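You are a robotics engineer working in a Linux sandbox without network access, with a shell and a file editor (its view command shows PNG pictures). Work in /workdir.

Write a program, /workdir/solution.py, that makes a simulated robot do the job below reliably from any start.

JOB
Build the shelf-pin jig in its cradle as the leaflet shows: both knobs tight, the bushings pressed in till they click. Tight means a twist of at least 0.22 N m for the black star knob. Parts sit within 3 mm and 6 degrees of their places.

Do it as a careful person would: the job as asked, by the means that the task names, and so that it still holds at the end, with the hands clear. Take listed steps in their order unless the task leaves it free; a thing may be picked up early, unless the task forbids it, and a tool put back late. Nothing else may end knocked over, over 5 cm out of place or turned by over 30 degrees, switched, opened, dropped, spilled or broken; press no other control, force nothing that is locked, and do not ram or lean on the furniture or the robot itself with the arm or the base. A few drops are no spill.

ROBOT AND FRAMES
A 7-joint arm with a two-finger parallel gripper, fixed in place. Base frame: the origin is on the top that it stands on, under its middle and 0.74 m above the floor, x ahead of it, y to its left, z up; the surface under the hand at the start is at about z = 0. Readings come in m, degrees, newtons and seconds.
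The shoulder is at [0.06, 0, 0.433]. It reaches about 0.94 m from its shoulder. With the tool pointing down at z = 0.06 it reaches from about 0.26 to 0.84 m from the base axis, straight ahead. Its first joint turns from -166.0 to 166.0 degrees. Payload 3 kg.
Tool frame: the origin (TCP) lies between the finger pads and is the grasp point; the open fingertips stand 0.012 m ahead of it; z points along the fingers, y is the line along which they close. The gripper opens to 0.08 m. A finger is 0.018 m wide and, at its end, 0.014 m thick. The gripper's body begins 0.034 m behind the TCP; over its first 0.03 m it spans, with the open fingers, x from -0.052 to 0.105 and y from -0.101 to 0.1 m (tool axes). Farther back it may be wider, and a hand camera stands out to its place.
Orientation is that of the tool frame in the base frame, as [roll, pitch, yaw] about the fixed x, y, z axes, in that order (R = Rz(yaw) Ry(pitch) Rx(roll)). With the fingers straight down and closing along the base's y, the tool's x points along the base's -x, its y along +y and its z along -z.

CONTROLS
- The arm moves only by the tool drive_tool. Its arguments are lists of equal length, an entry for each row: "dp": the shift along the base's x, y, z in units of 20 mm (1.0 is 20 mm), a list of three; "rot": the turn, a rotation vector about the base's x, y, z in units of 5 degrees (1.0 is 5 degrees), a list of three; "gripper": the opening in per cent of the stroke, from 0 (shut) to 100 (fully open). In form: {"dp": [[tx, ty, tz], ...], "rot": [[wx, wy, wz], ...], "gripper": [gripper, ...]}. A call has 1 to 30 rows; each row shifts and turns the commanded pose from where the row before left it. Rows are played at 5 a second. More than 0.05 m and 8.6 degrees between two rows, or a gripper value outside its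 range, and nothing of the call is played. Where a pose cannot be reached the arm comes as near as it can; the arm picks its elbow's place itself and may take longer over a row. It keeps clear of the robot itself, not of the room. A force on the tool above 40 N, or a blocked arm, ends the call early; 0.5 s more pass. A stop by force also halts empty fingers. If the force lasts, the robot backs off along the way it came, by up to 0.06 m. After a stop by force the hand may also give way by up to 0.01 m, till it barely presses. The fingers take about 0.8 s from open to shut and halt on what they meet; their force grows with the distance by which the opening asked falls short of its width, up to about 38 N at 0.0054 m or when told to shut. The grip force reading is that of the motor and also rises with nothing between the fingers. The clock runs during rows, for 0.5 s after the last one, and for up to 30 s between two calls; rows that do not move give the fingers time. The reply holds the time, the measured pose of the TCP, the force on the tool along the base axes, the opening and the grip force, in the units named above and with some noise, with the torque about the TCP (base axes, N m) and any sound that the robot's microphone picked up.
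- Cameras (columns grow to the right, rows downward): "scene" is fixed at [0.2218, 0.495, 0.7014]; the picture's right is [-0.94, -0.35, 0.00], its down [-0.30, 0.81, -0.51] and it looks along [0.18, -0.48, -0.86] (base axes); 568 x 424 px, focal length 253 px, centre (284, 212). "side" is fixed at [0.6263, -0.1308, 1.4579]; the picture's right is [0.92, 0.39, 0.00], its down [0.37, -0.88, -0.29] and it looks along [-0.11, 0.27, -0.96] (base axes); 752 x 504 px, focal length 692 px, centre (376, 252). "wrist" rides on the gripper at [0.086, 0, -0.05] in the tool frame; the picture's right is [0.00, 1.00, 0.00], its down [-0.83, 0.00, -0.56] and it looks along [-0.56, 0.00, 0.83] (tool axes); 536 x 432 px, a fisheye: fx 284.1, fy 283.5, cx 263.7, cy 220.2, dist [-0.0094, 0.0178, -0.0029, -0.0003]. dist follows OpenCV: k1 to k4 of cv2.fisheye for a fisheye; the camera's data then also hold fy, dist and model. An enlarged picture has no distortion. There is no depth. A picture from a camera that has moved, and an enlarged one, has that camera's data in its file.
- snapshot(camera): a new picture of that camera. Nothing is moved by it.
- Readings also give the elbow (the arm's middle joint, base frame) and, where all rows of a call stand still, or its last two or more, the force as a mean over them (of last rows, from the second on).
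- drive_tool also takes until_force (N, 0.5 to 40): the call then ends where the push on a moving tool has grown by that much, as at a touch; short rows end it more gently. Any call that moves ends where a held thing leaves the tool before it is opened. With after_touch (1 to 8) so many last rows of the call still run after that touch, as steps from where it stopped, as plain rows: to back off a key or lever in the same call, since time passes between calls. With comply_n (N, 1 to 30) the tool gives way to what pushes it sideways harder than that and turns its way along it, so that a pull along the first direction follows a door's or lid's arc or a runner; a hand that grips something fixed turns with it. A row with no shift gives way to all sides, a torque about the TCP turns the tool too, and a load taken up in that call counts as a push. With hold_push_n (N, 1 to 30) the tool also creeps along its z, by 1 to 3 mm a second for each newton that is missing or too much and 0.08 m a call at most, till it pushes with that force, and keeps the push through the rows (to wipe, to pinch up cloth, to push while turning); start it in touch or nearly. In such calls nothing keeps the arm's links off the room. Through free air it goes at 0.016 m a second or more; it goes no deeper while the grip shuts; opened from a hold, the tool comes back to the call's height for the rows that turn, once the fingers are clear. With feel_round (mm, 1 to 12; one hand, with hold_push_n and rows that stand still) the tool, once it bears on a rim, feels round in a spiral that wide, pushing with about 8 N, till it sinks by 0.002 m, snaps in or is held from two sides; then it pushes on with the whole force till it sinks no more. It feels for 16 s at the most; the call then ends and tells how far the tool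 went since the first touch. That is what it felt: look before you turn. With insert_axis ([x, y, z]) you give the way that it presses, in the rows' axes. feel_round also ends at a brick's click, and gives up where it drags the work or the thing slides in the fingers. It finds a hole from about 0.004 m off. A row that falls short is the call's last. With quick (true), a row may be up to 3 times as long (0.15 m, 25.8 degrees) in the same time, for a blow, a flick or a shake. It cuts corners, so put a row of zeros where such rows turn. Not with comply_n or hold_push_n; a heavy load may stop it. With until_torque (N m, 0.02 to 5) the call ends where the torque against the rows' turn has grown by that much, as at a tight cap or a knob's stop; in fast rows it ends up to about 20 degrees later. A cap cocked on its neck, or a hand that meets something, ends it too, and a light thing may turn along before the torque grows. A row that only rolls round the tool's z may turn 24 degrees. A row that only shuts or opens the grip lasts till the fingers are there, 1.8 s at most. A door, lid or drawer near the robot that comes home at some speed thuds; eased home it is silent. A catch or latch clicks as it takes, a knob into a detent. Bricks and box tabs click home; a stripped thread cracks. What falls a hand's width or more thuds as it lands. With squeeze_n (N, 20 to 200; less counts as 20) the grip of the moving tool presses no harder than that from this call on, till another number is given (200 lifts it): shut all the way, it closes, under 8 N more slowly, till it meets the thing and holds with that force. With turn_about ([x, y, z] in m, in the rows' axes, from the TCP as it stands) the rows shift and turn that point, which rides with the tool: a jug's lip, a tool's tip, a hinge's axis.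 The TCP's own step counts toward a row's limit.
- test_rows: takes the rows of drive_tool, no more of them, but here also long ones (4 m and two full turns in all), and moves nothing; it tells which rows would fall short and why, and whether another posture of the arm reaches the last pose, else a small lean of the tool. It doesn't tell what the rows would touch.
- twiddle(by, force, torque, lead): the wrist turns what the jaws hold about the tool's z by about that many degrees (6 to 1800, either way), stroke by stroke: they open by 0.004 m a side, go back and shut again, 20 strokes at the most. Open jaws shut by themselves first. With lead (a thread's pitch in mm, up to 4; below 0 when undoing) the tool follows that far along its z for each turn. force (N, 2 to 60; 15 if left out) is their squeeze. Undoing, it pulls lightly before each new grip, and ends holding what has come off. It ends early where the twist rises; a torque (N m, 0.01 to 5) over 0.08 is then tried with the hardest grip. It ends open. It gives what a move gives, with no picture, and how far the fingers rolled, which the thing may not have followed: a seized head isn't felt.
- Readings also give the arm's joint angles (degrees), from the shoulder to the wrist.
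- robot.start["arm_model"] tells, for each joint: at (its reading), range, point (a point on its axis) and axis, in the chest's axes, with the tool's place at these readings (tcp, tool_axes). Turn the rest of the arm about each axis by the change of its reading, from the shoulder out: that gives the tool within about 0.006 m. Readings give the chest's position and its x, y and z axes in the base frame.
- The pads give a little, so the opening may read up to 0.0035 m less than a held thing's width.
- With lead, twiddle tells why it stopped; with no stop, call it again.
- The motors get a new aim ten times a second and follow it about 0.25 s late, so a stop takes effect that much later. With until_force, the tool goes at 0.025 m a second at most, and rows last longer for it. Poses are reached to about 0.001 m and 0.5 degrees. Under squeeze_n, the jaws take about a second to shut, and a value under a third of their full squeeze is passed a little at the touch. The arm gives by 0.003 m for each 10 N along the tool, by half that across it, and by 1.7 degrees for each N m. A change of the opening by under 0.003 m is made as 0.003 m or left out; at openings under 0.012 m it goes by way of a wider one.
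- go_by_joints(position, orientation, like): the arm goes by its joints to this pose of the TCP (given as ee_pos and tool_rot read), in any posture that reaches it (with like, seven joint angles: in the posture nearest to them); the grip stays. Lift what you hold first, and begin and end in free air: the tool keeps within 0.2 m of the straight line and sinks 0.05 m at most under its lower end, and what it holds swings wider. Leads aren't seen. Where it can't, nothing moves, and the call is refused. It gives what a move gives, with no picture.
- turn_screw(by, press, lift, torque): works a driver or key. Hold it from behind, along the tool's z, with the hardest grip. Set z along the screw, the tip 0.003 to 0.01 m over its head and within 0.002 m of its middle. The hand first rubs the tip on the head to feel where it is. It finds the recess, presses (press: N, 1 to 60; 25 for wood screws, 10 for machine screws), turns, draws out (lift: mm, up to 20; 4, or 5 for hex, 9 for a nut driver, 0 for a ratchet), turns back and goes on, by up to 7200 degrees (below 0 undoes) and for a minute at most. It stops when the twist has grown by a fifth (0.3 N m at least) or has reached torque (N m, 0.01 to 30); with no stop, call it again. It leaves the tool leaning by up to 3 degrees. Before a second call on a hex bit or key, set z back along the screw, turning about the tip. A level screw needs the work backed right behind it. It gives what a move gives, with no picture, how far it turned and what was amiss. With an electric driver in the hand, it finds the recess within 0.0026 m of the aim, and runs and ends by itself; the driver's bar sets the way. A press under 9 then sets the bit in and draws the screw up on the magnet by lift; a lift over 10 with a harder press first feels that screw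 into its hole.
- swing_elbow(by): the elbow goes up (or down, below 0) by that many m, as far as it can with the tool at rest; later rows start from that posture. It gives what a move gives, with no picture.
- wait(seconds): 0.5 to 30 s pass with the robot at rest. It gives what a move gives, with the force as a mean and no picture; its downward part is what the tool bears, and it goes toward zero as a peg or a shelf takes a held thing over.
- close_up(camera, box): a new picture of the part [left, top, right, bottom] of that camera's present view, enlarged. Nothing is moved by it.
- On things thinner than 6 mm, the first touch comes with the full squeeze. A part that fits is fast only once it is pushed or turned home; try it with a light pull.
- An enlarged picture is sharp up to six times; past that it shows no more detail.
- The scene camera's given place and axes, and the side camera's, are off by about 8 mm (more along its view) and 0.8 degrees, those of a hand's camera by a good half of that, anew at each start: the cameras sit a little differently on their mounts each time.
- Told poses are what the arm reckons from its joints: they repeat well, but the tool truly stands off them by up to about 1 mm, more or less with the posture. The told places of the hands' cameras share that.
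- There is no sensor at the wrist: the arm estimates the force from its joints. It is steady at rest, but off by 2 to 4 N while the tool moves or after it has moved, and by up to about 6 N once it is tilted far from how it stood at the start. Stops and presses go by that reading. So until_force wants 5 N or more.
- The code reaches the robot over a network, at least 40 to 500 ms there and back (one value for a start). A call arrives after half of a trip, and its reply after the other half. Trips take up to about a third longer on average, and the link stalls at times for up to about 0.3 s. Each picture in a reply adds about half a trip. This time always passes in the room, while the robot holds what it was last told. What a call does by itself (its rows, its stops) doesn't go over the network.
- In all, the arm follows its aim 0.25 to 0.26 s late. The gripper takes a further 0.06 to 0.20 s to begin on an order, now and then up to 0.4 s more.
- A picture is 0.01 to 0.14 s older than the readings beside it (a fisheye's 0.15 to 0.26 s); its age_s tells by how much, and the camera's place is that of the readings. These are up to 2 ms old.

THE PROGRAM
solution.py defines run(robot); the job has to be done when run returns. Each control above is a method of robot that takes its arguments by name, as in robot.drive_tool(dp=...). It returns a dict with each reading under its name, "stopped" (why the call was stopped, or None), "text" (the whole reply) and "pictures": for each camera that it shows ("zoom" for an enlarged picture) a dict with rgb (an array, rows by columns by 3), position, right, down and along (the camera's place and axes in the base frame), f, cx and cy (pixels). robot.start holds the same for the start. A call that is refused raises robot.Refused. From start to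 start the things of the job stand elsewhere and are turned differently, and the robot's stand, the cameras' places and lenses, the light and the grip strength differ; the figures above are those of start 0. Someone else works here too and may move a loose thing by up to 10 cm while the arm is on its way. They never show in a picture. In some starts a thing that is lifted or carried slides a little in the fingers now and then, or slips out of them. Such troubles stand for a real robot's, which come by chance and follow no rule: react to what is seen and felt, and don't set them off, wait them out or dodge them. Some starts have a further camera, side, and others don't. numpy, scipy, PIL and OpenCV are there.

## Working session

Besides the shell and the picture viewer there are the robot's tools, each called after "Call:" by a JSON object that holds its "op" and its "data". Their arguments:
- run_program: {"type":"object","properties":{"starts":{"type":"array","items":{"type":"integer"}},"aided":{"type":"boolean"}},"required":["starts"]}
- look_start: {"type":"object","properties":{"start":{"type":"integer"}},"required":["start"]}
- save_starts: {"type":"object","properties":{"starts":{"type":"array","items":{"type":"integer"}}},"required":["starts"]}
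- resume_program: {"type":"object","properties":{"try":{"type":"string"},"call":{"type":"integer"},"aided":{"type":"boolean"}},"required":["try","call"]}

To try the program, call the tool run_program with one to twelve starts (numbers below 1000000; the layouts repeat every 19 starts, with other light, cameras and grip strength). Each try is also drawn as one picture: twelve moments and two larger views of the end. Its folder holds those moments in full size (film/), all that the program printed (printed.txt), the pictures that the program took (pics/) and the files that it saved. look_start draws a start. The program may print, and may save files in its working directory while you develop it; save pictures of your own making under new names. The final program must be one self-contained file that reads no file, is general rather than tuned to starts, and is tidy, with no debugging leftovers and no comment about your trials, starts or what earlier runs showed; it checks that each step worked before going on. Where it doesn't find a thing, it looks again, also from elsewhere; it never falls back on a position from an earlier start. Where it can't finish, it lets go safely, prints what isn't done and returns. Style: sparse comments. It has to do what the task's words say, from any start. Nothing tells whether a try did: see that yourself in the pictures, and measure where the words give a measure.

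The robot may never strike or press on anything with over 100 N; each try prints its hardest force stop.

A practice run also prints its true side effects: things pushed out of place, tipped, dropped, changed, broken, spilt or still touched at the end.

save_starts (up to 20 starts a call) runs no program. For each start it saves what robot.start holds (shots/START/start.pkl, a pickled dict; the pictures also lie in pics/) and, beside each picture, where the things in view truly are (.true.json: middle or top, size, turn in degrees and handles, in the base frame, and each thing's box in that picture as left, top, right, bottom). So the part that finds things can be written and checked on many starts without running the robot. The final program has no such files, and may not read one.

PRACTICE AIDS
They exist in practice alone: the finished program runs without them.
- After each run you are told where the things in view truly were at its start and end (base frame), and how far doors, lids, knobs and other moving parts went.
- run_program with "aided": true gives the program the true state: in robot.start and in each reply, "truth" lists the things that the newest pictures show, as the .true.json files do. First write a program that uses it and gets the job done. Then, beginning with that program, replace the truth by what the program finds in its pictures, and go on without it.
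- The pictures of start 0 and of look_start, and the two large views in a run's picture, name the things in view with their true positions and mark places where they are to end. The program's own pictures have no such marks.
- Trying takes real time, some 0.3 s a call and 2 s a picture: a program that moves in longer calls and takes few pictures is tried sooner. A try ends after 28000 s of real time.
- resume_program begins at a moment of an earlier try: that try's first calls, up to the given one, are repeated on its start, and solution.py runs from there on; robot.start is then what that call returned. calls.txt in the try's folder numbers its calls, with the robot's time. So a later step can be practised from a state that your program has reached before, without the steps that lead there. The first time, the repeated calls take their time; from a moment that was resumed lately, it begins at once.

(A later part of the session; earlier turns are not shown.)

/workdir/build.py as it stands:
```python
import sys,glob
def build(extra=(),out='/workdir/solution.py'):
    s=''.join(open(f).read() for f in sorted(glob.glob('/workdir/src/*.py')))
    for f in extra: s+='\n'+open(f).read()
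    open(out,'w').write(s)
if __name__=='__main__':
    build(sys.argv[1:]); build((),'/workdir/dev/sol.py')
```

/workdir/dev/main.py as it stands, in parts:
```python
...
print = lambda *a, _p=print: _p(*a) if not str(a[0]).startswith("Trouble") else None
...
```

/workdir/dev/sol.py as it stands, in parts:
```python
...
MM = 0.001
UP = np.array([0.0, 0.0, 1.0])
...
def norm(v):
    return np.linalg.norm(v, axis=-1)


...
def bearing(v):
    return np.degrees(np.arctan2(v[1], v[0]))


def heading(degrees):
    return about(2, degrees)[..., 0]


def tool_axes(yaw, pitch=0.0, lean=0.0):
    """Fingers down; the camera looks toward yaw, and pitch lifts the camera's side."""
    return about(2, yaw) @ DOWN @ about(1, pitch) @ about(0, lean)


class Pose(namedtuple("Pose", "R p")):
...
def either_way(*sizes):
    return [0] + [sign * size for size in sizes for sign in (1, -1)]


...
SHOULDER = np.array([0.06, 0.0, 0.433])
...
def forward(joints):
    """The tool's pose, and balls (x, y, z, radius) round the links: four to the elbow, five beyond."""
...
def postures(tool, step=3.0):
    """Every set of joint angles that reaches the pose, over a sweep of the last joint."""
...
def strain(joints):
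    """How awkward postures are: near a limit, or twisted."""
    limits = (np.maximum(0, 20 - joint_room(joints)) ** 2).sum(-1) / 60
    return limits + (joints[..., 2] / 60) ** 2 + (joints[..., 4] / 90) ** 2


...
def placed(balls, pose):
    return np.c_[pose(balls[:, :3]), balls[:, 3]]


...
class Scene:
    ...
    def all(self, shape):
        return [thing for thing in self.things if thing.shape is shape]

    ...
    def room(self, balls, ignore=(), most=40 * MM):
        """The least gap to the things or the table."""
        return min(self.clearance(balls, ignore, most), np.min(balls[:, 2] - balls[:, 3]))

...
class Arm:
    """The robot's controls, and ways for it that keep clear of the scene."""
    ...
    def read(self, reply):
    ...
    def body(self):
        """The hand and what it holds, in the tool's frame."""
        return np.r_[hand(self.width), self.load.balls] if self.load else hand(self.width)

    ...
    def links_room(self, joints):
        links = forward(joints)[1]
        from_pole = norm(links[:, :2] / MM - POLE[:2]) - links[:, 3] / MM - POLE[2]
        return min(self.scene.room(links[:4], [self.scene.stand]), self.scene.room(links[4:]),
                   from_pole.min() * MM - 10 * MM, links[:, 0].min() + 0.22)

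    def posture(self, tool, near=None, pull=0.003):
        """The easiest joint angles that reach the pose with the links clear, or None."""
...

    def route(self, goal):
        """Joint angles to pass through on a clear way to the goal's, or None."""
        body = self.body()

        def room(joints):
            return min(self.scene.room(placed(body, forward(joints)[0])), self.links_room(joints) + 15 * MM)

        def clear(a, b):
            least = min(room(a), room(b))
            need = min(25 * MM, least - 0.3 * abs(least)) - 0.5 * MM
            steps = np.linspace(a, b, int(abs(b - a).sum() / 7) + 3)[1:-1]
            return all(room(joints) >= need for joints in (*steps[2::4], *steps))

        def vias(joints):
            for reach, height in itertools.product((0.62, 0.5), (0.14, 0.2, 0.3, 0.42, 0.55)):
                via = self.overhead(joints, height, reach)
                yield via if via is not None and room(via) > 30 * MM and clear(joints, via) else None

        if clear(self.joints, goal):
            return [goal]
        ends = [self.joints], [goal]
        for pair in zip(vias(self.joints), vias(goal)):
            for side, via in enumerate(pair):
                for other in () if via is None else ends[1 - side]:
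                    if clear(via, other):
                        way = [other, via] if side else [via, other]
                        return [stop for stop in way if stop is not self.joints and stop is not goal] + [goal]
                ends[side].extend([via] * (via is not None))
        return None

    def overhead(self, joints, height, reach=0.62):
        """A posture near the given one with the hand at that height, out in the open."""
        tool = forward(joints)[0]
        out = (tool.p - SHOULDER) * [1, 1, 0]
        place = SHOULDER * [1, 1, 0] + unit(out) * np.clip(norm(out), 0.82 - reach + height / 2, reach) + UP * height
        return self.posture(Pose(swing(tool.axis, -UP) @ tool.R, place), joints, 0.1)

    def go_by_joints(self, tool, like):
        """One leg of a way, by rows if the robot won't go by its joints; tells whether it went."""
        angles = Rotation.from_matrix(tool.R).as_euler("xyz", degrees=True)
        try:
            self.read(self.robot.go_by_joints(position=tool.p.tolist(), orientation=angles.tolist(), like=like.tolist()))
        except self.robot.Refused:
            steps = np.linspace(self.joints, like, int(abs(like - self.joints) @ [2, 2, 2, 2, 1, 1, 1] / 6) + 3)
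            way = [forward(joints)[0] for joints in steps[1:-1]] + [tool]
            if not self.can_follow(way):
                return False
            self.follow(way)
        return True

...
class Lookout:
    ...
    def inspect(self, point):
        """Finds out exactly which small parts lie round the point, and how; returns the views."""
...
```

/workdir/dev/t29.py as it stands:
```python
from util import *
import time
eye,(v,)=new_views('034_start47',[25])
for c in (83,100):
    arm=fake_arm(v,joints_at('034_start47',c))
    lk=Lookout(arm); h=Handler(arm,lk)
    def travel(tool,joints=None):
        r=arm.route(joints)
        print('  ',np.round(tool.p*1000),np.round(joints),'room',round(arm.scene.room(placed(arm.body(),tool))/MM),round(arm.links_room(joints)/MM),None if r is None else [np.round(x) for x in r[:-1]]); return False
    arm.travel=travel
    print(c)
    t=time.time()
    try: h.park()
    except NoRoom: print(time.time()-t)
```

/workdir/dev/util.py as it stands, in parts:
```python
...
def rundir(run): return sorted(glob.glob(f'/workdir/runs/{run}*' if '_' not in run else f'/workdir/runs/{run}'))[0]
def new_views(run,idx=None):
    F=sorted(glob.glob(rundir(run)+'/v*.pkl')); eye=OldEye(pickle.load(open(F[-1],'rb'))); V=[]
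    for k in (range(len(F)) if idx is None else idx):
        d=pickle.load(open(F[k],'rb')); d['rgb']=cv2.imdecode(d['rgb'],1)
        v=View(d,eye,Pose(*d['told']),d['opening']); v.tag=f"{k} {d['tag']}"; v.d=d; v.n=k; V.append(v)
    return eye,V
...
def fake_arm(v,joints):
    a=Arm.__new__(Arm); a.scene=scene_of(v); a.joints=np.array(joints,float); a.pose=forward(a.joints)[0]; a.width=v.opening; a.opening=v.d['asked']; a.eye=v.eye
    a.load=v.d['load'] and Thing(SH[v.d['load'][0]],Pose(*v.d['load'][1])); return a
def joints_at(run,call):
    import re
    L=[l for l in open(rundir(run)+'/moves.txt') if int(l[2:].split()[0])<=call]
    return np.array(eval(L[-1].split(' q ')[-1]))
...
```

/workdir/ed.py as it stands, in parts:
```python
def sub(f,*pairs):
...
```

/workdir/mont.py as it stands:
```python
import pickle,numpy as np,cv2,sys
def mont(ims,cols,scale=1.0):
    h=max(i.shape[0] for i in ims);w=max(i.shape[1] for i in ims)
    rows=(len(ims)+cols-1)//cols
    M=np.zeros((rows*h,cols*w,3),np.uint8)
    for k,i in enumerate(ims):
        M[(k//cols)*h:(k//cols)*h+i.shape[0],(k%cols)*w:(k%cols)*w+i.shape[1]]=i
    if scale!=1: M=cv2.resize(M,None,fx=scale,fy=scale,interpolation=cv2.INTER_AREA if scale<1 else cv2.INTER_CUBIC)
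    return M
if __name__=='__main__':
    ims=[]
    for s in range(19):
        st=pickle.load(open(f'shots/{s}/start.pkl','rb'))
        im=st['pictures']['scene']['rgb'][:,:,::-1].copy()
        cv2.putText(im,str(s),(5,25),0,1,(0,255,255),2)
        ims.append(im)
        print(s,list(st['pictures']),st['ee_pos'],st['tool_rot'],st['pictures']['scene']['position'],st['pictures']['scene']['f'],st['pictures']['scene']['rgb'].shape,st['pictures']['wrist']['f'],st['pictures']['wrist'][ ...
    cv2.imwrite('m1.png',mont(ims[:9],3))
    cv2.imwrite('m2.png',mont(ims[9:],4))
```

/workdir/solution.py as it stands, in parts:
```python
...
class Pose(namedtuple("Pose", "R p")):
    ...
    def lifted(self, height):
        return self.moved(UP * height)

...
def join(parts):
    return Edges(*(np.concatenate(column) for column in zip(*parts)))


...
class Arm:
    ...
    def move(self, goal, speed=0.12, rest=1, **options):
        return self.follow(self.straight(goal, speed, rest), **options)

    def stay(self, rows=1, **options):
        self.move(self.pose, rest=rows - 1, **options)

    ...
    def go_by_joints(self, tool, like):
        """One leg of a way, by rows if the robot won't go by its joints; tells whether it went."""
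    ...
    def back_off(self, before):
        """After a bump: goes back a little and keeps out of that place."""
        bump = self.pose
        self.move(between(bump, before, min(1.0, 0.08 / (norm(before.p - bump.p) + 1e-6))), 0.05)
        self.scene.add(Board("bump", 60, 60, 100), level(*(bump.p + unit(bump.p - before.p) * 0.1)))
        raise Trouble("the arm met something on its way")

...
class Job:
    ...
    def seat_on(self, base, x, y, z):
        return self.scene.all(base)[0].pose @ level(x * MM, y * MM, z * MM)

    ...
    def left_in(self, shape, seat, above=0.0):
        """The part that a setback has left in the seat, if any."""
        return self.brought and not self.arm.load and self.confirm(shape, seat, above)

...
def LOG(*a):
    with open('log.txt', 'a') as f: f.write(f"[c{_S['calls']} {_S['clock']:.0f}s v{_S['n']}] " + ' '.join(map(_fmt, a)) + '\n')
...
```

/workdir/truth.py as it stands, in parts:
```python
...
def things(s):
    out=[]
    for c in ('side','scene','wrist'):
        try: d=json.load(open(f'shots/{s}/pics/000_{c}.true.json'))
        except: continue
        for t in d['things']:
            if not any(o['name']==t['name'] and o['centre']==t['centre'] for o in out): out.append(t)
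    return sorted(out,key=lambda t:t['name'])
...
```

```bash
cd /workdir/dev; cat > t30.py <<'E'
from util import *
import time,random,collections
def overhead2(self, joints, height, reach=0.62, swerve=0):
    out = (forward(joints)[0].p - SHOULDER) * [1, 1, 0]
    yaw, radius = bearing(out) + swerve, np.clip(norm(out), 0.82 - reach + height / 2, reach)
    plain = self.posture(Pose(tool_axes(yaw), SHOULDER * [1, 1, 0] + heading(yaw) * radius + UP * height), pull=0)
    return None if plain is None else np.r_[plain[:6], joints[6]]
import inspect,textwrap
src=textwrap.dedent(inspect.getsource(Arm.route)).replace("for reach, height in itertools.product((0.62, 0.5),","for swerve, reach, height in itertools.product(either_way(30), (0.62, 0.5),").replace("self.overhead(joints, height, reach)","overhead2(self, joints, height, reach, swerve)").replace("def route","def route2")
exec(src)
random.seed(int(sys.argv[1])); res=collections.Counter(); T=[0,0]
for run in sys.argv[2:]:
    M=open(rundir(run)+'/moves.txt').read().split('\n')
    mv=[(int(l[2:l.index(' ')]),np.array(eval(l[l.rindex(' q ')+3:])),'go_by_joints' in l) for l in M if ' q ' in l]
    ends=[b[1] for b,c in zip(mv,mv[1:]) if b[2]!=c[2] and b[0]>60]
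    hard=sorted(ends,key=lambda q:-strain(q))[:25]
    eye,(v,)=new_views(run,[24])
    for k in range(30):
        a,b=random.choice(hard),random.choice(ends)
        arm=fake_arm(v,a); arm.load=None
        t=time.time(); r1=arm.route(b); T[0]+=time.time()-t
        if r1 is not None and len(r1)==1: res['direct']+=1; continue
        t=time.time(); r2=route2(arm,b); T[1]+=time.time()-t
        res[(r1 and len(r1), r2 and len(r2))]+=1
print(res,T)
E
(python3 t30.py 1 034_start40 034_start42 034_start43 034_start44 034_start45 027_start13 027_start18 027_start24 &  python3 t30.py 2 034_start46 034_start47 034_start48 034_start49 034_start52 027_start34 027_start35 027_start36; wait)
```

```text
Counter({'direct': 213, (2, 2): 24, (3, 2): 2, (3, 3): 1}) [22.65336298942566, 7.186373949050903]Traceback (most recent call last):
  File "/workdir/dev/t30.py", line 1, in <module>
    from util import *
  File "/workdir/dev/util.py", line 6, in <module>
    np.set_printoptions(suppress=True,precision=2,linewidth=200)
    ^^
NameError: name 'np' is not defined
```

```bash
cd /workdir/dev; python3 t30.py 2 034_start46 034_start47 034_start48 034_start49 034_start52 027_start34 027_start35 027_start36
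cd /workdir; cat ed.py; python3 - <<'E'
from ed import sub
sub('f_arm',
("""            for reach, height in itertools.product((0.62, 0.5), (0.14, 0.2, 0.3, 0.42, 0.55)):
                via = self.overhead(joints, height, reach)
""","""            for swerve, reach, height in itertools.product(either_way(30), (0.62, 0.5), (0.14, 0.2, 0.3, 0.42, 0.55)):
                via = self.overhead(joints, height, reach, swerve)
"""),
(("    def overhead(self","    def go_by_joints"),'''    def overhead(self, joints, height, reach=0.62, swerve=0):
        """A plain posture near the given one with the hand at that height, out in the open."""
        out = (forward(joints)[0].p - SHOULDER)[:2]
        yaw, radius = bearing(out) + swerve, np.clip(norm(out), 0.82 - reach + height / 2, reach)
        plain = self.posture(Pose(tool_axes(yaw), np.r_[SHOULDER[:2], height] + heading(yaw) * radius), pull=0)
        return None if plain is None else np.r_[plain[:6], joints[6]]

'''))
E
grep -n "def overhead" -A10 src/f_arm.py; cd dev; python3 t29.py | cut -c1-200 | sed -n '1,3p;14,18p'
```

```text
Counter({'direct': 213, (2, 2): 24, (3, 2): 2, (3, 3): 1}) [23.006863355636597, 7.325257062911987]
def sub(f,*pairs):
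    import glob
    f=f if '/' in f else glob.glob(f'/workdir/src/*{f}*.py')[0]
    s=open(f).read()
    for a,b in pairs:
        if isinstance(a,tuple):
            i=s.index(a[0]); j=s.index(a[1],i) if a[1] else len(s); s=s[:i]+b+s[j:]
        else:
            if a not in s: print('MISSING',f,a[:70])
            s=s.replace(a,b)
    open(f,'w').write(s)
172:    def overhead(self, joints, height, reach=0.62, swerve=0):
173-        """A plain posture near the given one with the hand at that height, out in the open."""
174-        out = (forward(joints)[0].p - SHOULDER)[:2]
175-        yaw, radius = bearing(out) + swerve, np.clip(norm(out), 0.82 - reach + height / 2, reach)
176-        plain = self.posture(Pose(tool_axes(yaw), np.r_[SHOULDER[:2], height] + heading(yaw) * radius), pull=0)
177-        return None if plain is None else np.r_[plain[:6], joints[6]]
178-
179-    def go_by_joints(self, tool, like):
180-        """One leg of a way, by rows if the robot won't go by its joints; tells whether it went."""
181-        angles = Rotation.from_matrix(tool.R).as_euler("xyz", degrees=True)
182-        try:
83
   [ 280. -460.   86.] [-67.  36.   1. 137.  -5.  -5.  -1.] room 40 40 [array([  85.,   59.,  -88.,  166.,   84.,   60., -101.]), array([-62.,  17.,  -2., 135.,   1.,  27.,  -1.])]
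   [ 280. -460.   86.] [ -67.   37.    2.  123.   -4.   33. -181.] room 40 40 [array([ -29.,  -22.,    2.,  163.,    1.,   38., -101.]), array([ -62.,   17.,   -2.,  135.,    1.,   27., -181.])]
7.068117618560791
100
   [ 280. -460.   86.] [-82.  37.  13. 136.  -8.  -1. -34.] room 40 40 [array([ 25.,   3., -17., 136.,   1.,  41., -47.]), array([-53.,   5., -12., 134.,   1.,  41., -34.])]
   [ 280. -460.   86.] [-67.  36.   1. 137.  -5.  -5.  -1.] room 40 40 [array([ 25.,   3., -17., 136.,   1.,  41., -47.]), array([-53.,   5., -12., 134.,   1.,  41.,  -1.])]
   [ 280. -460.   86.] [-52.  36. -10. 137.  -2.  -3.  32.] room 40 40 [array([ 25.,   3., -17., 136.,   1.,  41., -47.]), array([-53.,   5., -12., 134.,   1.,  41.,  32.])]
```

```bash
cd /workdir; python3 - <<'E'
from ed import sub
sub('f_arm',
(("    def route(self","    def go_by_joints"),'''    def room(self, joints):
        return min(self.scene.room(placed(self.body(), forward(joints)[0])), self.links_room(joints) + 15 * MM)

    def clear(self, a, b):
        """Whether the straight way between two postures keeps off the things."""
        least = min(self.room(a), self.room(b))
        need = min(25 * MM, least - 0.3 * abs(least)) - 0.5 * MM
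        steps = np.linspace(a, b, int(abs(b - a).sum() / 7) + 3)[1:-1]
        return all(self.room(joints) >= need for joints in (*steps[2::4], *steps))

    def overhead(self, joints, heights=(0.14, 0.2, 0.3, 0.42, 0.55)):
        """Yields plain postures out in the open, with a clear way to them from the given one."""
        out = (forward(joints)[0].p - SHOULDER)[:2]
        for swerve, reach, height in itertools.product(either_way(30), (0.62, 0.5), heights):
            yaw, radius = bearing(out) + swerve, np.clip(norm(out), 0.82 - reach + height / 2, reach)
            options = postures(Pose(tool_axes(yaw), np.r_[SHOULDER[:2], height] + heading(yaw) * radius))
            for plain in options[np.argsort(strain(options))[:1]]:
                plain[6] = joints[6]
                if self.room(plain) > 30 * MM and self.clear(joints, plain):
                    yield plain

    def route(self, goal):
        """Joint angles to pass through on a clear way to the goal's, or None."""
        if self.clear(self.joints, goal):
            return [goal]
        ends = [self.joints], [goal]
        for pair in itertools.zip_longest(self.overhead(self.joints), self.overhead(goal)):
            for side, via in enumerate(pair):
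                if via is None:
                    continue
                for other in ends[1 - side]:
                    if self.clear(via, other):
                        way = [other, via] if side else [via, other]
                        return [stop for stop in way if stop is not self.joints and stop is not goal] + [goal]
                ends[side].append(via)
        return None

'''))
sub('i_job',("""        joints = arm.overhead(arm.joints, 0.3)
        if joints is not None:
            arm.travel(forward(joints)[0], joints)
""","""        for joints in arm.overhead(arm.joints, (0.3, 0.42)):
            if arm.travel(forward(joints)[0], joints):
                return
"""))
E
cd dev; python3 t29.py | cut -c1-200 | sed -n '1,3p;14,18p'; cd ..; cat src/c_vision.py src/e_z_parts.py
```

```text
83
   [ 280. -460.   86.] [-67.  36.   1. 137.  -5.  -5.  -1.] room 40 40 [array([ -29.,  -22.,    2.,  163.,    1.,   38., -101.])]
   [ 280. -460.   86.] [ -67.   37.    2.  123.   -4.   33. -181.] room 40 40 [array([ -29.,  -22.,    2.,  163.,    1.,   38., -101.]), array([ -62.,   17.,   -2.,  135.,    1.,   27., -181.])]
7.802337169647217
100
   [ 280. -460.   86.] [-82.  37.  13. 136.  -8.  -1. -34.] room 40 40 [array([ 25.,   3., -17., 136.,   1.,  41., -47.]), array([-53.,   5., -12., 134.,   1.,  41., -34.])]
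   [ 280. -460.   86.] [-67.  36.   1. 137.  -5.  -5.  -1.] room 40 40 [array([ 25.,   3., -17., 136.,   1.,  41., -47.]), array([-53.,   5., -12., 134.,   1.,  41.,  -1.])]
   [ 280. -460.   86.] [-52.  36. -10. 137.  -2.  -3.  32.] room 40 40 [array([ 25.,   3., -17., 136.,   1.,  41., -47.]), array([-53.,   5., -12., 134.,   1.,  41.,  32.])]

# ---------------------------------------------------------------- pictures

TABLE_RGB = np.array([122.0, 90.0, 68.0])
# Colour directions in which the inside of an edge exceeds its outside.
ANY = np.zeros(3)
BRIGHT = unit([1, 1, 1])
DARK = -BRIGHT
BLUISH = unit([-1, -0.1, 1])
REDDISH = unit([1, -0.8, -0.4])
BRASSY = unit([1, 0.6, -0.6])
SOOTY = unit([-1, -0.5, 0.2])


class Eye:
    """What is known of the hand camera: its mount, its error, its colour cast."""

    def __init__(self, picture, tool):
        self.lens = picture
        self.mounts = []
        self.error = np.zeros(6)
        self.gain = np.ones(3)
        self.note(picture, tool)

    def note(self, picture, tool):
        axes = np.stack([picture["right"], picture["down"], picture["along"]], 1)
        told = Pose(Rotation.from_matrix(axes).as_matrix(), np.array(picture["position"], float))
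        mount = tool.inverse() @ told
        self.mounts.append(np.r_[mount.p, turn_of(mount.R)])
        mean = np.median(self.mounts, 0) if len(self.mounts) < 4 else np.mean(self.mounts[1:], 0)
        self.told_mount = Pose(turn(mean[3:]), mean[:3])
        return told

    @property
    def offset(self):
        return Pose(turn(self.error[3:]), self.error[:3])

    @property
    def mount(self):
        return self.told_mount @ self.offset


class View:
    def __init__(self, picture, eye, told, opening):
        self.eye, self.told, self.opening = eye, told, opening
        self.rgb = picture["rgb"]
        self.height, self.width = self.rgb.shape[:2]
        self.f = np.array([picture["f"], picture.get("fy", picture["f"])])
        self.centre = np.array([picture["cx"], picture["cy"]]) - 0.5
        self.dist = picture["dist"] if picture.get("model") == "fisheye" else None

    @property
    def camera(self):
        return self.told @ self.eye.offset

    @property
    def tool(self):
        return self.told @ self.eye.told_mount.inverse()

    @functools.lru_cache(maxsize=40)
    def blurred(self, blur):
        return cv2.GaussianBlur(self.rgb.astype(np.float32), (0, 0), blur)

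    def _spread(self, t):
        return np.polyval([*self.dist[::-1], 1], t * t)

    def pixels(self, local):
        xy, z = local[..., :2], local[..., 2:]
        if self.dist is None:
            return self.centre + self.f * xy / np.maximum(z, 1e-4)
        r = norm(xy)[..., None] + 1e-12
        t = np.minimum(np.arctan2(r, z), 1.4)
        return self.centre + self.f * xy / r * t * self._spread(t)

    def project(self, points):
        return self.pixels(self.camera.local(points))

    def shows(self, points, margin=1.0 * MM):
        """Which points lie in the picture, not behind the hand or the robot's stand."""
        uv = self.project(points)
        ok = np.all((uv > 3) & (uv < [self.width - 4, self.height - 4]), -1)
        if self.dist is not None:
            ok &= norm((uv - self.centre) / self.f) < 1.04
        origin = self.eye.mount.p
        ray = self.tool.local(points) - origin
        for x in (10.5 * MM, 0.0, -10.5 * MM):
            share = (x - origin[0]) / np.minimum(ray[..., 0], -1e-6)
            y = abs(origin[1] + share * ray[..., 1]) - self.opening / 2
            z = origin[2] + share * ray[..., 2]
            outer = np.interp(z, [-25 * MM, -4 * MM], [29 * MM, 15.5 * MM])
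            finger = (y > -margin) & (y < outer + margin) & (z < 12.5 * MM + margin)
            ok &= ~((share < 1) & (finger | (z < -26 * MM)))
        origin = self.camera.p
        for z in STAND[0][2], STAND[1][2]:
            share = (z - origin[2]) / np.minimum(points[..., 2] - origin[2], -1e-6)
            ok &= ~((share < 1) & in_box(origin + (points - origin) * share[..., None], STAND, 5 * MM))
        return ok

    def sample(self, pixels, blur=0.6):
        image = self.blurred(0.6 * 1.5 ** round(np.log(blur / 0.6) / np.log(1.5)))
        return self.eye.gain * cv2.remap(image, pixels.astype(np.float32), None, cv2.INTER_LINEAR,
                                         borderMode=cv2.BORDER_REPLICATE)


def ramp(value, low, high):
    return np.clip((value - low) / (high - low), 0, 1)


def colours(rgb):
    """How much each pixel looks like each material, from 0 to 1."""
    r, g, b = np.moveaxis(np.log((rgb + 8) / (TABLE_RGB + 8)), -1, 0)
    light, warmth, yellow = (r + g) / 2, r - b, 2 * g - r - b
    wood = ramp(yellow + 0.15 * np.maximum(light, 0), 0.07, 0.16)
    blue, red = ramp(warmth, -0.68, -0.85), ramp(r - g, 0.2, 0.4)
    grey = ramp(warmth, -0.15, -0.35) * (1 - blue) * (1 - red)
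    black = ramp(light, -0.6, -0.9) * (1 - blue) * (1 - red)
    return {"wood": wood * (1 - blue) * ramp(warmth, -0.35, -0.25), "blue": blue, "red": red, "grey": grey,
            "black": black, "white": grey * ramp(light, 0.1, 0.35),
            "table": 1 - np.maximum.reduce([wood, blue, red, black, ramp(warmth, -0.1, -0.22)])}


FAINT = 0.04
Edges = namedtuple("Edges", "point along out tint")
Fit = namedtuple("Fit", "pose score")


def join(parts):
    return Edges(*(np.concatenate(column) for column in zip(*parts)))


def select(edges, keep):
    return Edges(*(column[keep] for column in edges))


def edge_set(point, along, out, tint):
    return Edges(*(np.broadcast_to(a, point.shape) for a in (point, along, out, tint)))


def circle(radius, z, tint, x=0.0, y=0.0, count=32):
    out = heading(np.arange(count) * 360 / count)
    return edge_set((out * radius + [x, y, z]) * MM, np.cross(UP, out), out, tint)


def segment(a, b, out, tint, spacing=4.0):
    a, b = np.array(a, float), np.array(b, float)
    count = max(3, int(norm(b - a) / spacing))
    share = (np.arange(count)[:, None] + 0.5) / count
    return edge_set((a + (b - a) * share) * MM, unit(b - a), unit(out), tint)


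def outline(corners, z, tint, spacing=4.0):
    """The edges of a level polygon whose corners run anticlockwise."""
    corners = np.c_[corners, np.full(len(corners), z)]
    return join(segment(a, b, np.cross(b - a, UP), tint, spacing)
                for a, b in zip(corners, np.roll(corners, -1, 0)))


def rectangle(x0, x1, y0, y1, z, tint, spacing=4.0):
    return outline([(x0, y0), (x1, y0), (x1, y1), (x0, y1)], z, tint, spacing)


def flanks(radius, z0, z1, tint, camera, x=0.0, y=0.0, spacing=1.0):
    """The two sides of an upright cylinder as seen from the camera."""
    toward = camera / MM - [x, y, 0]
    spread = np.degrees(np.arccos(min(0.99, radius / (norm(toward[:2]) + 1e-9))))
    outs = heading(bearing(toward) + np.array([spread, -spread]))
    return join(segment(out * radius + [x, y, z0], out * radius + [x, y, z1], out, tint, spacing)
                for out in outs)


def corner(radius, z, low, high, tint, camera):
    """The part of a rim that is seen in outline; its two faces look up by low and high degrees."""
    rim = circle(radius, z, tint, count=int(5 * radius) + 8)
    below, above = (np.sum((rim.out * np.cos(a) + UP * np.sin(a)) * (camera - rim.point), 1)
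                    for a in np.radians([low, high]))
    slope = np.tan(np.radians(low + high) / 2)
    return select(rim._replace(out=unit(rim.out + slope * UP)), below * above < 0)


def edge_response(view, uv, normal, tint, step, half):
    """Edge strength along each normal, at 2 * half + 1 places."""
    offsets = np.arange(-half - 1, half + 2) * step
    line = uv[:, None] + offsets[:, None] * normal[:, None]
    apart = max(2.0, 1.5 * step)
    side = normal[:, None, ::-1] * [1, -1] * apart
    colour = view.sample(np.concatenate([line - side, line, line + side], 1), max(0.6, 0.7 * step))
    lines = colour.reshape(len(uv), 3, -1, 3)
    colour, askew = lines.mean(1), norm(lines[:, 0, 1:-1] - lines[:, 2, 1:-1]) * step / apart
    fall = colour[:, :-2] - colour[:, 2:]
    directed = np.einsum("nmc,nc->nm", fall, tint)
    strength = np.where(tint.any(1)[:, None], directed, norm(fall))
    strength = np.maximum(strength - 1.5 * askew, 0)
    return strength / (colour.mean((1, 2))[:, None] + 40) / min(1.0, step)


def search_edges(view, shape, pose, reach, behind=(), half=12):
    """The shape's visible edges, their response profiles and how they move with the pose."""
    camera = view.camera
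    edges = shape.visible(pose.local(camera.p))
    edges = select(edges, view.shows(pose(edges.point)))
    for thing in behind:
        edges = select(edges, ~thing.shape.hides(thing.pose.local(pose(edges.point)), thing.pose.local(camera.p)))
    if len(edges.point) < 8:
        return None
    relative = camera.inverse() @ pose
    local = relative(edges.point)
    uv = view.pixels(local)
    slope = np.stack([view.pixels(local + e * 1e-5) - uv for e in np.eye(3)], -1) / 1e-5
    tangent = np.einsum("nij,nj->ni", slope, edges.along @ relative.R.T)
    normal = unit(tangent[:, ::-1] * [1, -1])
    gradient = np.einsum("ni,nij->nj", normal, slope)
    sign = np.where(np.sum(gradient * (edges.out @ relative.R.T), 1) < 0, -1, 1)[:, None]
    normal, gradient = normal * sign, gradient * sign
    scale = np.median(norm(gradient))
    step = max(0.5, reach * scale / half)
    world = gradient @ camera.R.T
    jacobian = np.c_[world, np.cross(edges.point @ pose.R.T, world), -gradient, np.cross(gradient, local)]
    return edge_response(view, uv, normal, edges.tint, step, half), jacobian / step, step / view.f[0]


def nearest_peaks(response, expected, width):
    """Each profile's best peak near the expected place, and its weight."""
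    half = response.shape[1] // 2
    before, here, after = response[:, :-2], response[:, 1:-1], response[:, 2:]
    place = np.arange(1 - half, half) + 0.5 * (before - after) / np.minimum(before - 2 * here + after, -1e-9)
    peak = (here >= before) & (here > after) & (here > FAINT / 6)
    worth = np.where(peak, here / (here + FAINT) / (1 + ((place - expected[:, None]) / width) ** 2), 0)
    rows, best = np.arange(len(response)), worth.argmax(1)
    return np.where(peak[rows, best], place[rows, best], 0), worth[rows, best]


def best_shift(found, slack, reach):
    """The rigid shift, within reach, that brings the most edges onto responses."""
    axes = [np.linspace(-reach, reach, 13) if s > reach / 8 else [0.0] for s in slack[:3]]
    if len(found) == 1 and all(len(a) > 1 for a in axes):
        axes[2] = [0.0]
    shifts = np.array(list(itertools.product(*axes)))
    total = -0.02 * norm(shifts) / reach
    for response, jacobian, _ in found:
        half = response.shape[1] // 2
        wide = ndimage.maximum_filter1d(response, 3, axis=1)
        wide = np.pad(wide / (wide + FAINT), ((0, 0), (1, 1)))
        index = np.clip(np.rint(jacobian[:, :3] @ shifts.T).astype(int) + half + 1, 0, 2 * half + 2)
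        total = total + np.take_along_axis(wide, index, 1).mean(0) / len(found)
    return shifts[total.argmax()]


def fit(shape, pose, views, reaches, slack, eye_slack=None, view_slack=0.1 * MM, behind=()):
    """Moves the pose till the shape's edges lie on those in the views.

    slack is the leeway along and about the base axes (mm, degrees). With eye_slack the
    camera's error is found too. Edges that the things in behind hide are left out."""
    as_si = np.repeat([MM, np.radians(1)], 3)
    leeway = np.r_[np.multiply(slack, as_si), np.multiply(eye_slack or 0, as_si), np.full(3 * len(views), view_slack)]
    total, score = np.zeros(len(leeway)), 0.0
    for stage, reach in enumerate(reaches):
        found = {}
        for k, view in enumerate(views):
            result = search_edges(view, shape, pose.moved(total[12 + 3 * k:15 + 3 * k]), reach * MM, behind)
            if result:
                found[k] = result
        if not found:
            return Fit(pose, 0.0)
        response = np.concatenate([r for r, _, _ in found.values()])
        steps = np.concatenate([np.full(len(r), s) for r, _, s in found.values()])
        jacobian = np.zeros((len(response), len(leeway)))
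        row = 0
        for k, (r, j, _) in found.items():
            jacobian[row:row + len(r), :12] = j
            jacobian[row:row + len(r), 12 + 3 * k:15 + 3 * k] = j[:, :3]
            row += len(r)
        change = np.zeros(len(leeway))
        if stage == 0 and eye_slack is None:
            change[:3] = best_shift(list(found.values()), leeway, reach * MM * 0.8)
        scaled = jacobian * leeway
        for width in (5, 4, 3, 3, 2, 2):
            place, worth = nearest_peaks(response, jacobian @ change, width)
            weight = worth ** 2 / (0.5 + (0.002 / steps) ** 2)
            normal = scaled.T @ (scaled * weight[:, None]) + np.eye(len(leeway))
            change = leeway * np.linalg.solve(normal, scaled.T @ (weight * place) - total / np.maximum(leeway, 1e-12))
        total += change
        pose = Pose(turn(change[3:6]) @ pose.R, pose.p + change[:3])
        if eye_slack is not None:
            views[0].eye.error = views[0].eye.error + change[6:12]
        score = nearest_peaks(response, jacobian @ change, np.maximum(2, 0.002 / steps)[:, None])[1].mean()
    return Fit(pose, score)

# ---------------------------------------------------------------- small parts in pictures

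Blob = namedtuple("Blob", "point shapes points")
PATCH_CELL, PATCH_HALF, PATCH_SHIFT, DIRECTIONS = 1.2 * MM, 32, 12, 16


def shadow(view, points, z):
    """Where the sight lines past the points meet a level plane, as a convex polygon (mm)."""
    camera = view.camera.p
    flat = camera + (points - camera) * ((z - camera[2]) / np.minimum(points[:, 2] - camera[2], -1e-3))[:, None]
    return cv2.convexHull(np.float32(flat[:, :2] / MM))[:, 0]


def blobs(scene, view, centre, half, known, plate=None):
    """Red or grey patches on the table, or on the plate, that no known thing accounts for."""
    cell, z = 1.5 * MM, plate.pose.p[2] + 14 * MM if plate else 17 * MM
    steps = np.arange(-half, half, cell)
    points = np.stack(np.broadcast_arrays(centre[0] + steps, centre[1] + steps[:, None], z), -1)
    pixels = view.project(points)
    rgb = view.sample(pixels, max(0.6, 0.4 * np.median(norm(np.diff(pixels[len(steps) // 2], axis=0)))))
    kind = colours(rgb)
    free = np.uint8(scene.shows(view, points) & scene.on_table(points, 35 * MM) & (norm(points - SHOULDER) < REACH))
    if plate:
        free &= PLATE.contains(plate.pose.local(points), 14 * MM)
    for thing in known:
        for mark in PLATE.face_marks if thing is plate else thing.shape.marks:
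            corners = (shadow(view, thing.pose(mark), z) * MM - points[0, 0, :2]) / cell
            cv2.fillConvexPoly(free, np.int32(np.rint(np.clip(corners, -9999, 9999))), 0)
    free = cv2.erode(free, disc(2)) > 0
    found = []
    for colour in ("red", "grey"):
        mask = ndimage.binary_fill_holes(cv2.morphologyEx(np.uint8(kind[colour] > 0.5), cv2.MORPH_CLOSE, disc(1)) & free)
        depth = ndimage.distance_transform_edt(mask)
        labels, _ = ndimage.label(mask)
        while depth.max() * cell > 2.9 * MM and len(found) < 30:
            peak = np.unravel_index(depth.argmax(), depth.shape)
            patch, reach = labels == labels[peak], depth[peak] * cell
            own = patch & (norm(points - points[peak]) < max(18 * MM, 1.9 * reach))
            if patch.sum() * cell ** 2 > 5000 * MM ** 2:
                depth[patch] = 0
                continue
            depth[own] = 0
            ring = cv2.dilate(np.uint8(own), disc(6)) > cv2.dilate(np.uint8(own), disc(3))
            if own.sum() * cell ** 2 > 60 * MM ** 2 and np.mean(kind[colour][ring] > 0.12) < 0.42:
                light = np.median(rgb[own].mean(1)) / TABLE_RGB.mean()
                shapes = ([PIN] if colour == "red" else [WASHER, BUSHING] if light > 1.8
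                          else [KNOB, BUSHING] if light < 0.85 or reach > 12.5 * MM else [BUSHING, KNOB, WASHER])
                found.append(Blob(points[own].mean(0), shapes, points[own]))
    return found


@functools.cache
def aspects(shape):
    """The shape's edges from all sides: its axes to the line of sight, and cells in a patch."""
    tints = np.unique(shape.edges(np.ones(3)).tint, axis=0)
    found = []
    for tilt, spin in itertools.product(range(0, 181, 10), shape.spins):
        axes = about(0, tilt) @ about(2, spin)
        edges = shape.visible(-0.2 * axes[2])
        point, along, out = (column @ axes.T for column in edges[:3])
        point = point * (0.2 / (0.2 + point[:, 2:])) / PATCH_CELL
        normal = np.cross(along, UP)
        normal = normal * np.sign(np.sum(normal * out, 1))[:, None]
        keep = np.unique(np.rint(point[:, :2]), axis=0, return_index=True)[1]
        tint = norm(edges.tint[keep, None] - tints).argmin(1)
        rolls = np.arange(0, 360, 10)
        x, y, _ = np.moveaxis(np.rint(about(2, rolls) @ point[keep].T).astype(int) + PATCH_HALF - PATCH_SHIFT, 1, 0)
        way = np.rint((bearing(normal[keep].T) + rolls[:, None]) * DIRECTIONS / 360).astype(int) % DIRECTIONS
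        found.append((about(2, rolls) @ axes, (tint, way, y, x)))
    return tints, found


def likely_poses(shape, view, point, count):
    """The poses near the point whose edges best match the view."""
    frame = Pose(swing(UP, unit(point - view.camera.p)), point)
    steps = np.arange(-2 * PATCH_HALF, 2 * PATCH_HALF + 1) * PATCH_CELL / 2
    pixels = view.project(frame(np.stack(np.broadcast_arrays(steps, steps[:, None], 0.0), -1)))
    patch = view.sample(pixels, max(0.6, 0.6 * norm(pixels[0, 1] - pixels[0, 0])))
    slope = np.stack(np.gradient(patch, axis=(1, 0)), -1) / (patch.mean(2) + 40)[..., None, None]
    ways = heading(np.arange(DIRECTIONS) * 360 / DIRECTIONS)[:, :2]
    tints, views = aspects(shape)
    responses = []
    for tint in tints:
        own = np.einsum("yxcd,c->yxd", slope, tint)[:, :, None] if tint.any() else slope
        fall = -np.einsum("yxcd,wd->wyxc", own, ways)
        strength = np.maximum(fall[..., 0], 0) if tint.any() else norm(fall)
        strength = strength / (strength + 0.04) * (strength / (norm(norm(own)) + 1e-9)) ** 4
        responses.append(ndimage.maximum_filter(strength, (1, 3, 3))[:, ::2, ::2])
    windows = np.lib.stride_tricks.sliding_window_view(np.uint8(255 * np.array(responses)), (2 * PATCH_SHIFT + 1,) * 2, (2, 3))
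    ranked = []
    for rolled, cells in views:
        for axes, score in zip(rolled, windows[cells].sum(1, dtype=np.uint16)):
            y, x = np.array(np.unravel_index(score.argmax(), score.shape)) - PATCH_SHIFT
            ranked.append((score.max() / (len(cells[0]) + 25), frame @ Pose(axes, np.array([x, y, 0]) * PATCH_CELL)))
    chosen = []
    for _, pose in sorted(ranked, key=lambda entry: -entry[0]):
        if all(angle(pose.axis, other.axis) > 25 for other in chosen):
            chosen.append(pose)
        if len(chosen) == count:
            break
    return chosen


def recognise(scene, blob, views):
    """Which part the first view's blob is, and how it lies."""
    camera, best = views[0].camera.p, (None, Fit(None, 0.0))
    for shape in blob.shapes:
        fits = []
        for pose in likely_poses(shape, views[0], blob.point, 6):
            rise = (pose.p - camera) / (pose.p - camera)[2] * MM
            pose = pose.moved(rise * 60)
            while scene.room(placed(shape.balls, pose)) > 0.5 * MM:
                pose = pose.moved(-rise)
            rough = best_of(fit(shape, pose.moved(rise * height), views, [4, 2], [5, 5, 4, 5, 5, 5], view_slack=0.4 * MM)
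                            for height in np.arange(8, min(-1, (blob.point - pose.p)[2] / MM - 12), -8))
            found = fit(shape, rough.pose, views, [2, 1.5, 1], [3, 3, 3, 10, 10, 10], view_slack=0.4 * MM)
            hull = shadow(views[0], found.pose(shape.points), blob.point[2])
            share = np.mean([cv2.pointPolygonTest(hull, p[:2] / MM, True) > -1.5 for p in blob.points])
            gap = scene.room(placed(shape.balls, found.pose)) / MM
            unlikely = ramp(-gap, 2.5, 6) + ramp(gap, 4, 9)
            fits.append(Fit(found.pose, found.score * min(1.0, share / 0.9) * (1 - 0.4 * unlikely)))
        if best_of(fits).score > best[1].score:
            best = shape, best_of(fits)
        if best[1].score > 0.58:
            break
    return best


def make_out(scene, views, point):
    """Adds the small parts that close views show round the point to the scene."""
    for order, plate in itertools.product(itertools.permutations(views), [None, *scene.all(PLATE)]):
        tried = []
        while fresh := [blob for blob in blobs(scene, order[0], point, 0.09, scene.things, plate)
                        if norm((blob.point - point)[:2]) < 62 * MM and all(norm(blob.point - p) > 6 * MM for p in tried)]:
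            tried.append(fresh[0].point)
            shape, found = recognise(scene, fresh[0], order)
            LOG("  recognised", shape, found, fresh[0].shapes, "on plate" * bool(plate))
            if found.score > 0.42:
                scene.add(shape, found.pose.turned(about(0, 180 * (shape is WASHER and found.pose.tilt > 90))))
```

```bash
cd /workdir; for d in runs/034*; do echo "== $d"; grep -h "stroke\|lag\|DONE knob" $d/log.txt | grep -B4 "DONE knob" | grep -v "^--" | sed 's/^\[[^]]*\] *//' | tr '\n' '|' | sed 's/DONE knob .|/\n/g'; done; grep -h "pressed" runs/034*/log.txt | awk '{print $5, $6}' | sort -n | awk '{printf "%s/%s ", $1,$2}'; echo; grep -h "until_force': 33" runs/034_start4[25]/moves.txt | cut -c1-330 | head -5
```

```text
== runs/034_start40
stroke 19.51 0.09 0 33.3 -123.2 True|lag 0.5 0.2008|stroke 6.8 0.1 0.09 33.6 -118.4 True|lag 2.876 0.1772|
stroke 24.13 0.03 0.01 33.6 -94.6 True|lag 3.706 0.267|stroke 36.11 0.09 0.29 33.3 -68 False|lag 34.34 0.1417|
== runs/034_start42
stroke 40.38 0.1 -0.02 33.3 -75.8 True|lag 1.34 0|stroke 4.94 0.15 -0.1 33 -93.1 True|lag -0.1293 0|
stroke 29.15 0.34 -0.13 33 -87.7 True|lag 0.6146 0.0179|stroke 2.815 0.22 -0.12 33 -85.7 True|lag 0.09909 0.008131|
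== runs/034_start43
stroke 23.76 0 -0.2 33.3 -128.9 True|lag 0.6087 0.9457|stroke 21.91 -0.11 -0.24 34.2 -113.6 True|lag 21.95 0.8696|
stroke 61.71 -0.16 -0.41 33.1 -104.7 True|lag -35.5 0.4311|stroke 35.7 0.12 0.24 33.6 -106.2 False|lag 31.11 0.3072|
== runs/034_start44
stroke 13.08 0.05 -0.17 33.3 -108.7 True|lag -0.2869 0|stroke 5.213 0.03 -0.11 33.3 -103.7 True|lag -0.4526 0|
stroke 17.99 0.04 -0.08 33.3 -113.5 True|lag 0.1164 0.05112|stroke 3.116 0.04 0.03 33.5 -110.7 True|lag 0.6022 0.0403|
== runs/034_start45
stroke 19.82 -0.07 -0.17 33.4 -133.9 True|lag 0.3682 0.08147|stroke 29.07 0.14 -0.36 33.8 -113.4 True|lag 24.49 0|
stroke 129.5 0.31 0.43 25.1 -2 True|lag 18.58 0|stroke 7.079 0.17 -0.08 33.8 -84.6 True|lag 7.123 0|
== runs/034_start46
stroke 21.65 -0.04 -0.09 33.3 -103 True|lag 1.228 0.3821|stroke 35.83 -0.02 0.15 33.3 -75.8 False|lag 33.59 0.2577|
stroke 23.86 0.07 -0.33 33.3 -97.3 True|lag 1.18 0.7354|stroke 2.98 0.05 -0.03 33.3 -95.7 True|lag 3.067 0.725|
== runs/034_start47
stroke 20.3 -0.12 -0.26 33.3 -103.9 True|lag 0.7825 0.5005|stroke 35.58 0.04 0.04 33.7 -79.6 False|lag 30.36 0.377|
stroke 18.65 -0.04 -0.49 33.3 -92.6 True|lag 0.2813 0.07933|stroke 35.68 -0.28 0.1 33.7 -64.1 False|lag 28.58 0|
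== runs/034_start48
stroke 14.27 0.15 0.09 33.1 -105.3 True|lag -0.7049 0.6608|stroke 35.5 0.33 0.47 33.6 -81.5 False|lag 28.78 0.5376|
stroke 138.1 0.28 0.02 33.1 -9.7 True|lag -34.55 0.1439|stroke 2.154 0.19 0.08 33.3 -126.7 True|lag 2.184 0.1364|
== runs/034_start49
stroke 28.51 0.04 0 33.5 -109 True|lag 3.592 0|stroke 35.59 0.06 0.31 33.5 -85.7 False|lag 33.54 0|
stroke 22.77 -0.12 -0.22 32.9 -71.6 True|lag 4.519 0|stroke 6.019 0 0 33.5 -70.7 True|lag 4.065 0|
== runs/034_start52
stroke 24.5 0.21 -0.17 33.3 -93.6 True|lag 1.758 0.6735|stroke 3.158 0.12 0.12 33.3 -92 True|lag 1.931 0.6626|
stroke 21.15 -0.08 -0.1 33.3 -119.3 True|lag 0.2756 0.1729|stroke 4.776 0 -0.33 33.3 -115.7 True|lag -0.1193 0.1563|
-0.2901/1 -0.1901/1 -0.1065/1 -0.1065/1 -0.1065/1 0.009931/1 0.009931/1 0.09349/1 0.1099/1 0.1935/1 0.2772/1 0.2772/1 0.2772/1 0.3534/1 0.358/1 0.3585/1 0.3772/1 0.3772/1 0.3936/1 0.3936/1 0.3936/1 0.3936/1 0.3936/1 0.4534/1 0.5534/1 0.5534/1 0.558/1 0.5585/1 0.5585/1 0.658/1 0.658/1 0.6585/1 0.6924/1 0.6924/1 0.6924/1 0.7534/1 0.758/1 0.7924/1 0.7924/1 0.8585/1 0.8793/1 0.9793/1 0.983/1 1.079/1 1.083/1 1.083/1 1.083/1 1.179/1 1.179/1 1.183/1 
[c559 1072s] drive_tool {'until_force': 33} [347.2 167.1  72.1] F [-1.4 -2.6  2.5] w 0 stopped in row 11: the force on the tool passed its limit at 49 N (the readings are from after the stop); the commanded pose is now the measured one [heard: snap] rot [-179.9, 0.0, 10.7] T [0.07, 0.0, 0.17] q [33.2, 29.9, -13.1, 156.5, -48.6, 
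[c610 1161s] drive_tool {'until_force': 33} [380.3 167.   72. ] F [-3.3 -1.1  6.6] w 0 stopped in row 19: asked; the commanded pose now lies on the row's line, as far along as the tool got [heard: snap] rot [-179.9, 0.2, -172.4] T [0.08, -0.07, 0.24] q [28.4, 29.3, 2.0, 155.9, 12.2, -5.5, 10.3]
[c655 1225s] drive_tool {'until_force': 33} [411.9 165.5  72. ] F [-1.2 -1.  -0.7] w 1.7 stopped in row 12: the force on the tool passed its limit at 40 N (the readings are from after the stop); the commanded pose is now the measured one [heard: snap] rot [179.8, 0.0, -162.4] T [-0.11, 0.06, 0.23] q [25.4, 30.1, 0.7, 151.6, 4.7,
[c699 1292s] drive_tool {'until_force': 33} [443.8 167.5  71.7] F [-2.5 -2.4  4.8] w 0 stopped in row 20: asked; the commanded pose now lies on the row's line, as far along as the tool got [heard: snap] rot [179.9, -0.1, -17.9] T [0.24, 0.06, 0.23] q [21.8, 31.4, 0.3, 146.5, -7.5, 2.2, -132.6]
[c830 1528s] drive_tool {'until_force': 33} [476.3 167.   71.8] F [-2.3 -1.8  5.5] w 0 stopped in row 20: asked; the commanded pose now lies on the row's line, as far along as the tool got [heard: snap] rot [180.0, 0.0, -174.2] T [-0.03, -0.16, 0.16] q [19.8, 33.0, 1.0, 141.4, -5.7, 5.6, 20.4]
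```

```bash
cd /workdir; python3 - <<'E'
from ed import sub
sub('f_arm',
('''    def travel(self, tool, joints=None):''','''    def travel(self, tool, joints=None, plans=4):'''),
('''                before = self.pose
                if not self.go_by_joints(tool if np.allclose(like, joints) else forward(like)[0], like):
                    return False
                if self.stopped:
                    self.stay(4)
                    self.back_off(before)
''','''                before, last = self.pose, np.allclose(like, joints)
                if not self.go_by_joints(tool if last else forward(like)[0], like):
                    return False
                if self.stopped:
                    self.stay(4)
                    self.back_off(before)
                if not last and abs(self.joints - like).max() > 25:
                    return plans > 1 and self.travel(tool, joints, plans - 1)
'''))
sub('g_survey',
('''        arm.move(arm.pose.lifted(self.HIGH - arm.pose.p[2]))
''','''        arm.move(arm.pose.lifted(self.HIGH - arm.pose.p[2]))
        self.scene.things = [thing for thing in (self.scene.stand, self.scene.walls) if thing]
'''))
sub('i_job',
('''        seat = self.seat_on(base, *place)
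        thing = self.left_in(shape, seat)
''','''        seat, self.arm.clicks = self.seat_on(base, *place), 0
        thing = self.left_in(shape, seat)
'''),('''            self.arm.clicks = 0
''',''))
E
cat > final.py <<'E'
import re,glob,ast,collections
s=''.join(open(f).read() for f in sorted(glob.glob('/workdir/src/*.py')))
s='\n'.join(l for l in s.split('\n') if not re.match(r'\s*(LOG\(|self\.twist = |before = arm\.twist)',l))
s=re.sub(r'\n+(# -{20,})',r'\n\n\n\1',s).rstrip()+'\n'
t=ast.parse(s)
open('/workdir/solution.py','w').write(s)
for k,l in enumerate(s.split('\n'),1):
    if len(l)>120: print('LONG',k,len(l),l.strip())
use=collections.Counter(n.id if isinstance(n,ast.Name) else n.attr for n in ast.walk(t) if isinstance(n,(ast.Name,ast.Attribute)) and isinstance(n.ctx,ast.Load))
for n in ast.walk(t):
    if isinstance(n,(ast.FunctionDef,ast.ClassDef)) and not use[n.name] and not n.name.startswith('__'): print('UNUSED',n.name)
    if isinstance(n,(ast.Name,ast.Attribute)) and isinstance(n.ctx,ast.Store):
        a=n.id if isinstance(n,ast.Name) else n.attr
        if not use[a] and a!='_': print('UNUSED',a,n.lineno)
    if isinstance(n,ast.FunctionDef):
        L={m.id for m in ast.walk(n) if isinstance(m,ast.Name) and isinstance(m.ctx,ast.Load)}
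        S={m.id for m in ast.walk(n) if isinstance(m,ast.Name) and isinstance(m.ctx,ast.Store)}|{a.arg for a in n.args.args}
        if S-L-{'_','self'}: print('LOCAL',n.name,S-L-{'_','self'})
print(len(s.split('\n')),'lines')
E
python3 final.py
```

```text
LONG 987 121 mask = ndimage.binary_fill_holes(cv2.morphologyEx(np.uint8(kind[colour] > 0.5), cv2.MORPH_CLOSE, disc(1)) & free)
LONG 1044 127 windows = np.lib.stride_tricks.sliding_window_view(np.uint8(255 * np.array(responses)), (2 * PATCH_SHIFT + 1,) * 2, (2, 3))
LONG 1069 121 rough = best_of(fit(shape, pose.moved(rise * height), views, [4, 2], [5, 5, 4, 5, 5, 5], view_slack=0.4 * MM)
LONG 1089 123 if norm((blob.point - point)[:2]) < 62 * MM and all(norm(blob.point - p) > 6 * MM for p in tried)]:
LONG 1277 121 self.read(self.robot.go_by_joints(position=tool.p.tolist(), orientation=angles.tolist(), like=like.tolist()))
LONG 1469 122 if not any(self.arm.look_at(point, distance * further, yaws, (30, 18, 42, 5, 52)) for further in (1, 1.5, 2)):
LONG 1576 124 cost = (abs(needed - reached) / (1 if shape is PIN else 3) + (abs(pitch) + abs(reached)) / 25 + abs(held[1, 2]) * 25
LONG 1766 124 options += [(5 * cost + (abs(x) + abs(y) + abs(pitch)) / 20, tool) for cost, _ in free_shifts(tool)[:1]]
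LONG 2001 121 if self.scene.clearance(placed(fingers, seat.lifted(rise)), touchable, 3 * MM) >= 2 * MM), 8.5 * MM)
UNUSED run
LOCAL edges {'camera'}
LOCAL hides {'camera'}
LOCAL matches {'score'}
LOCAL locate {'attempt'}
2196 lines
```

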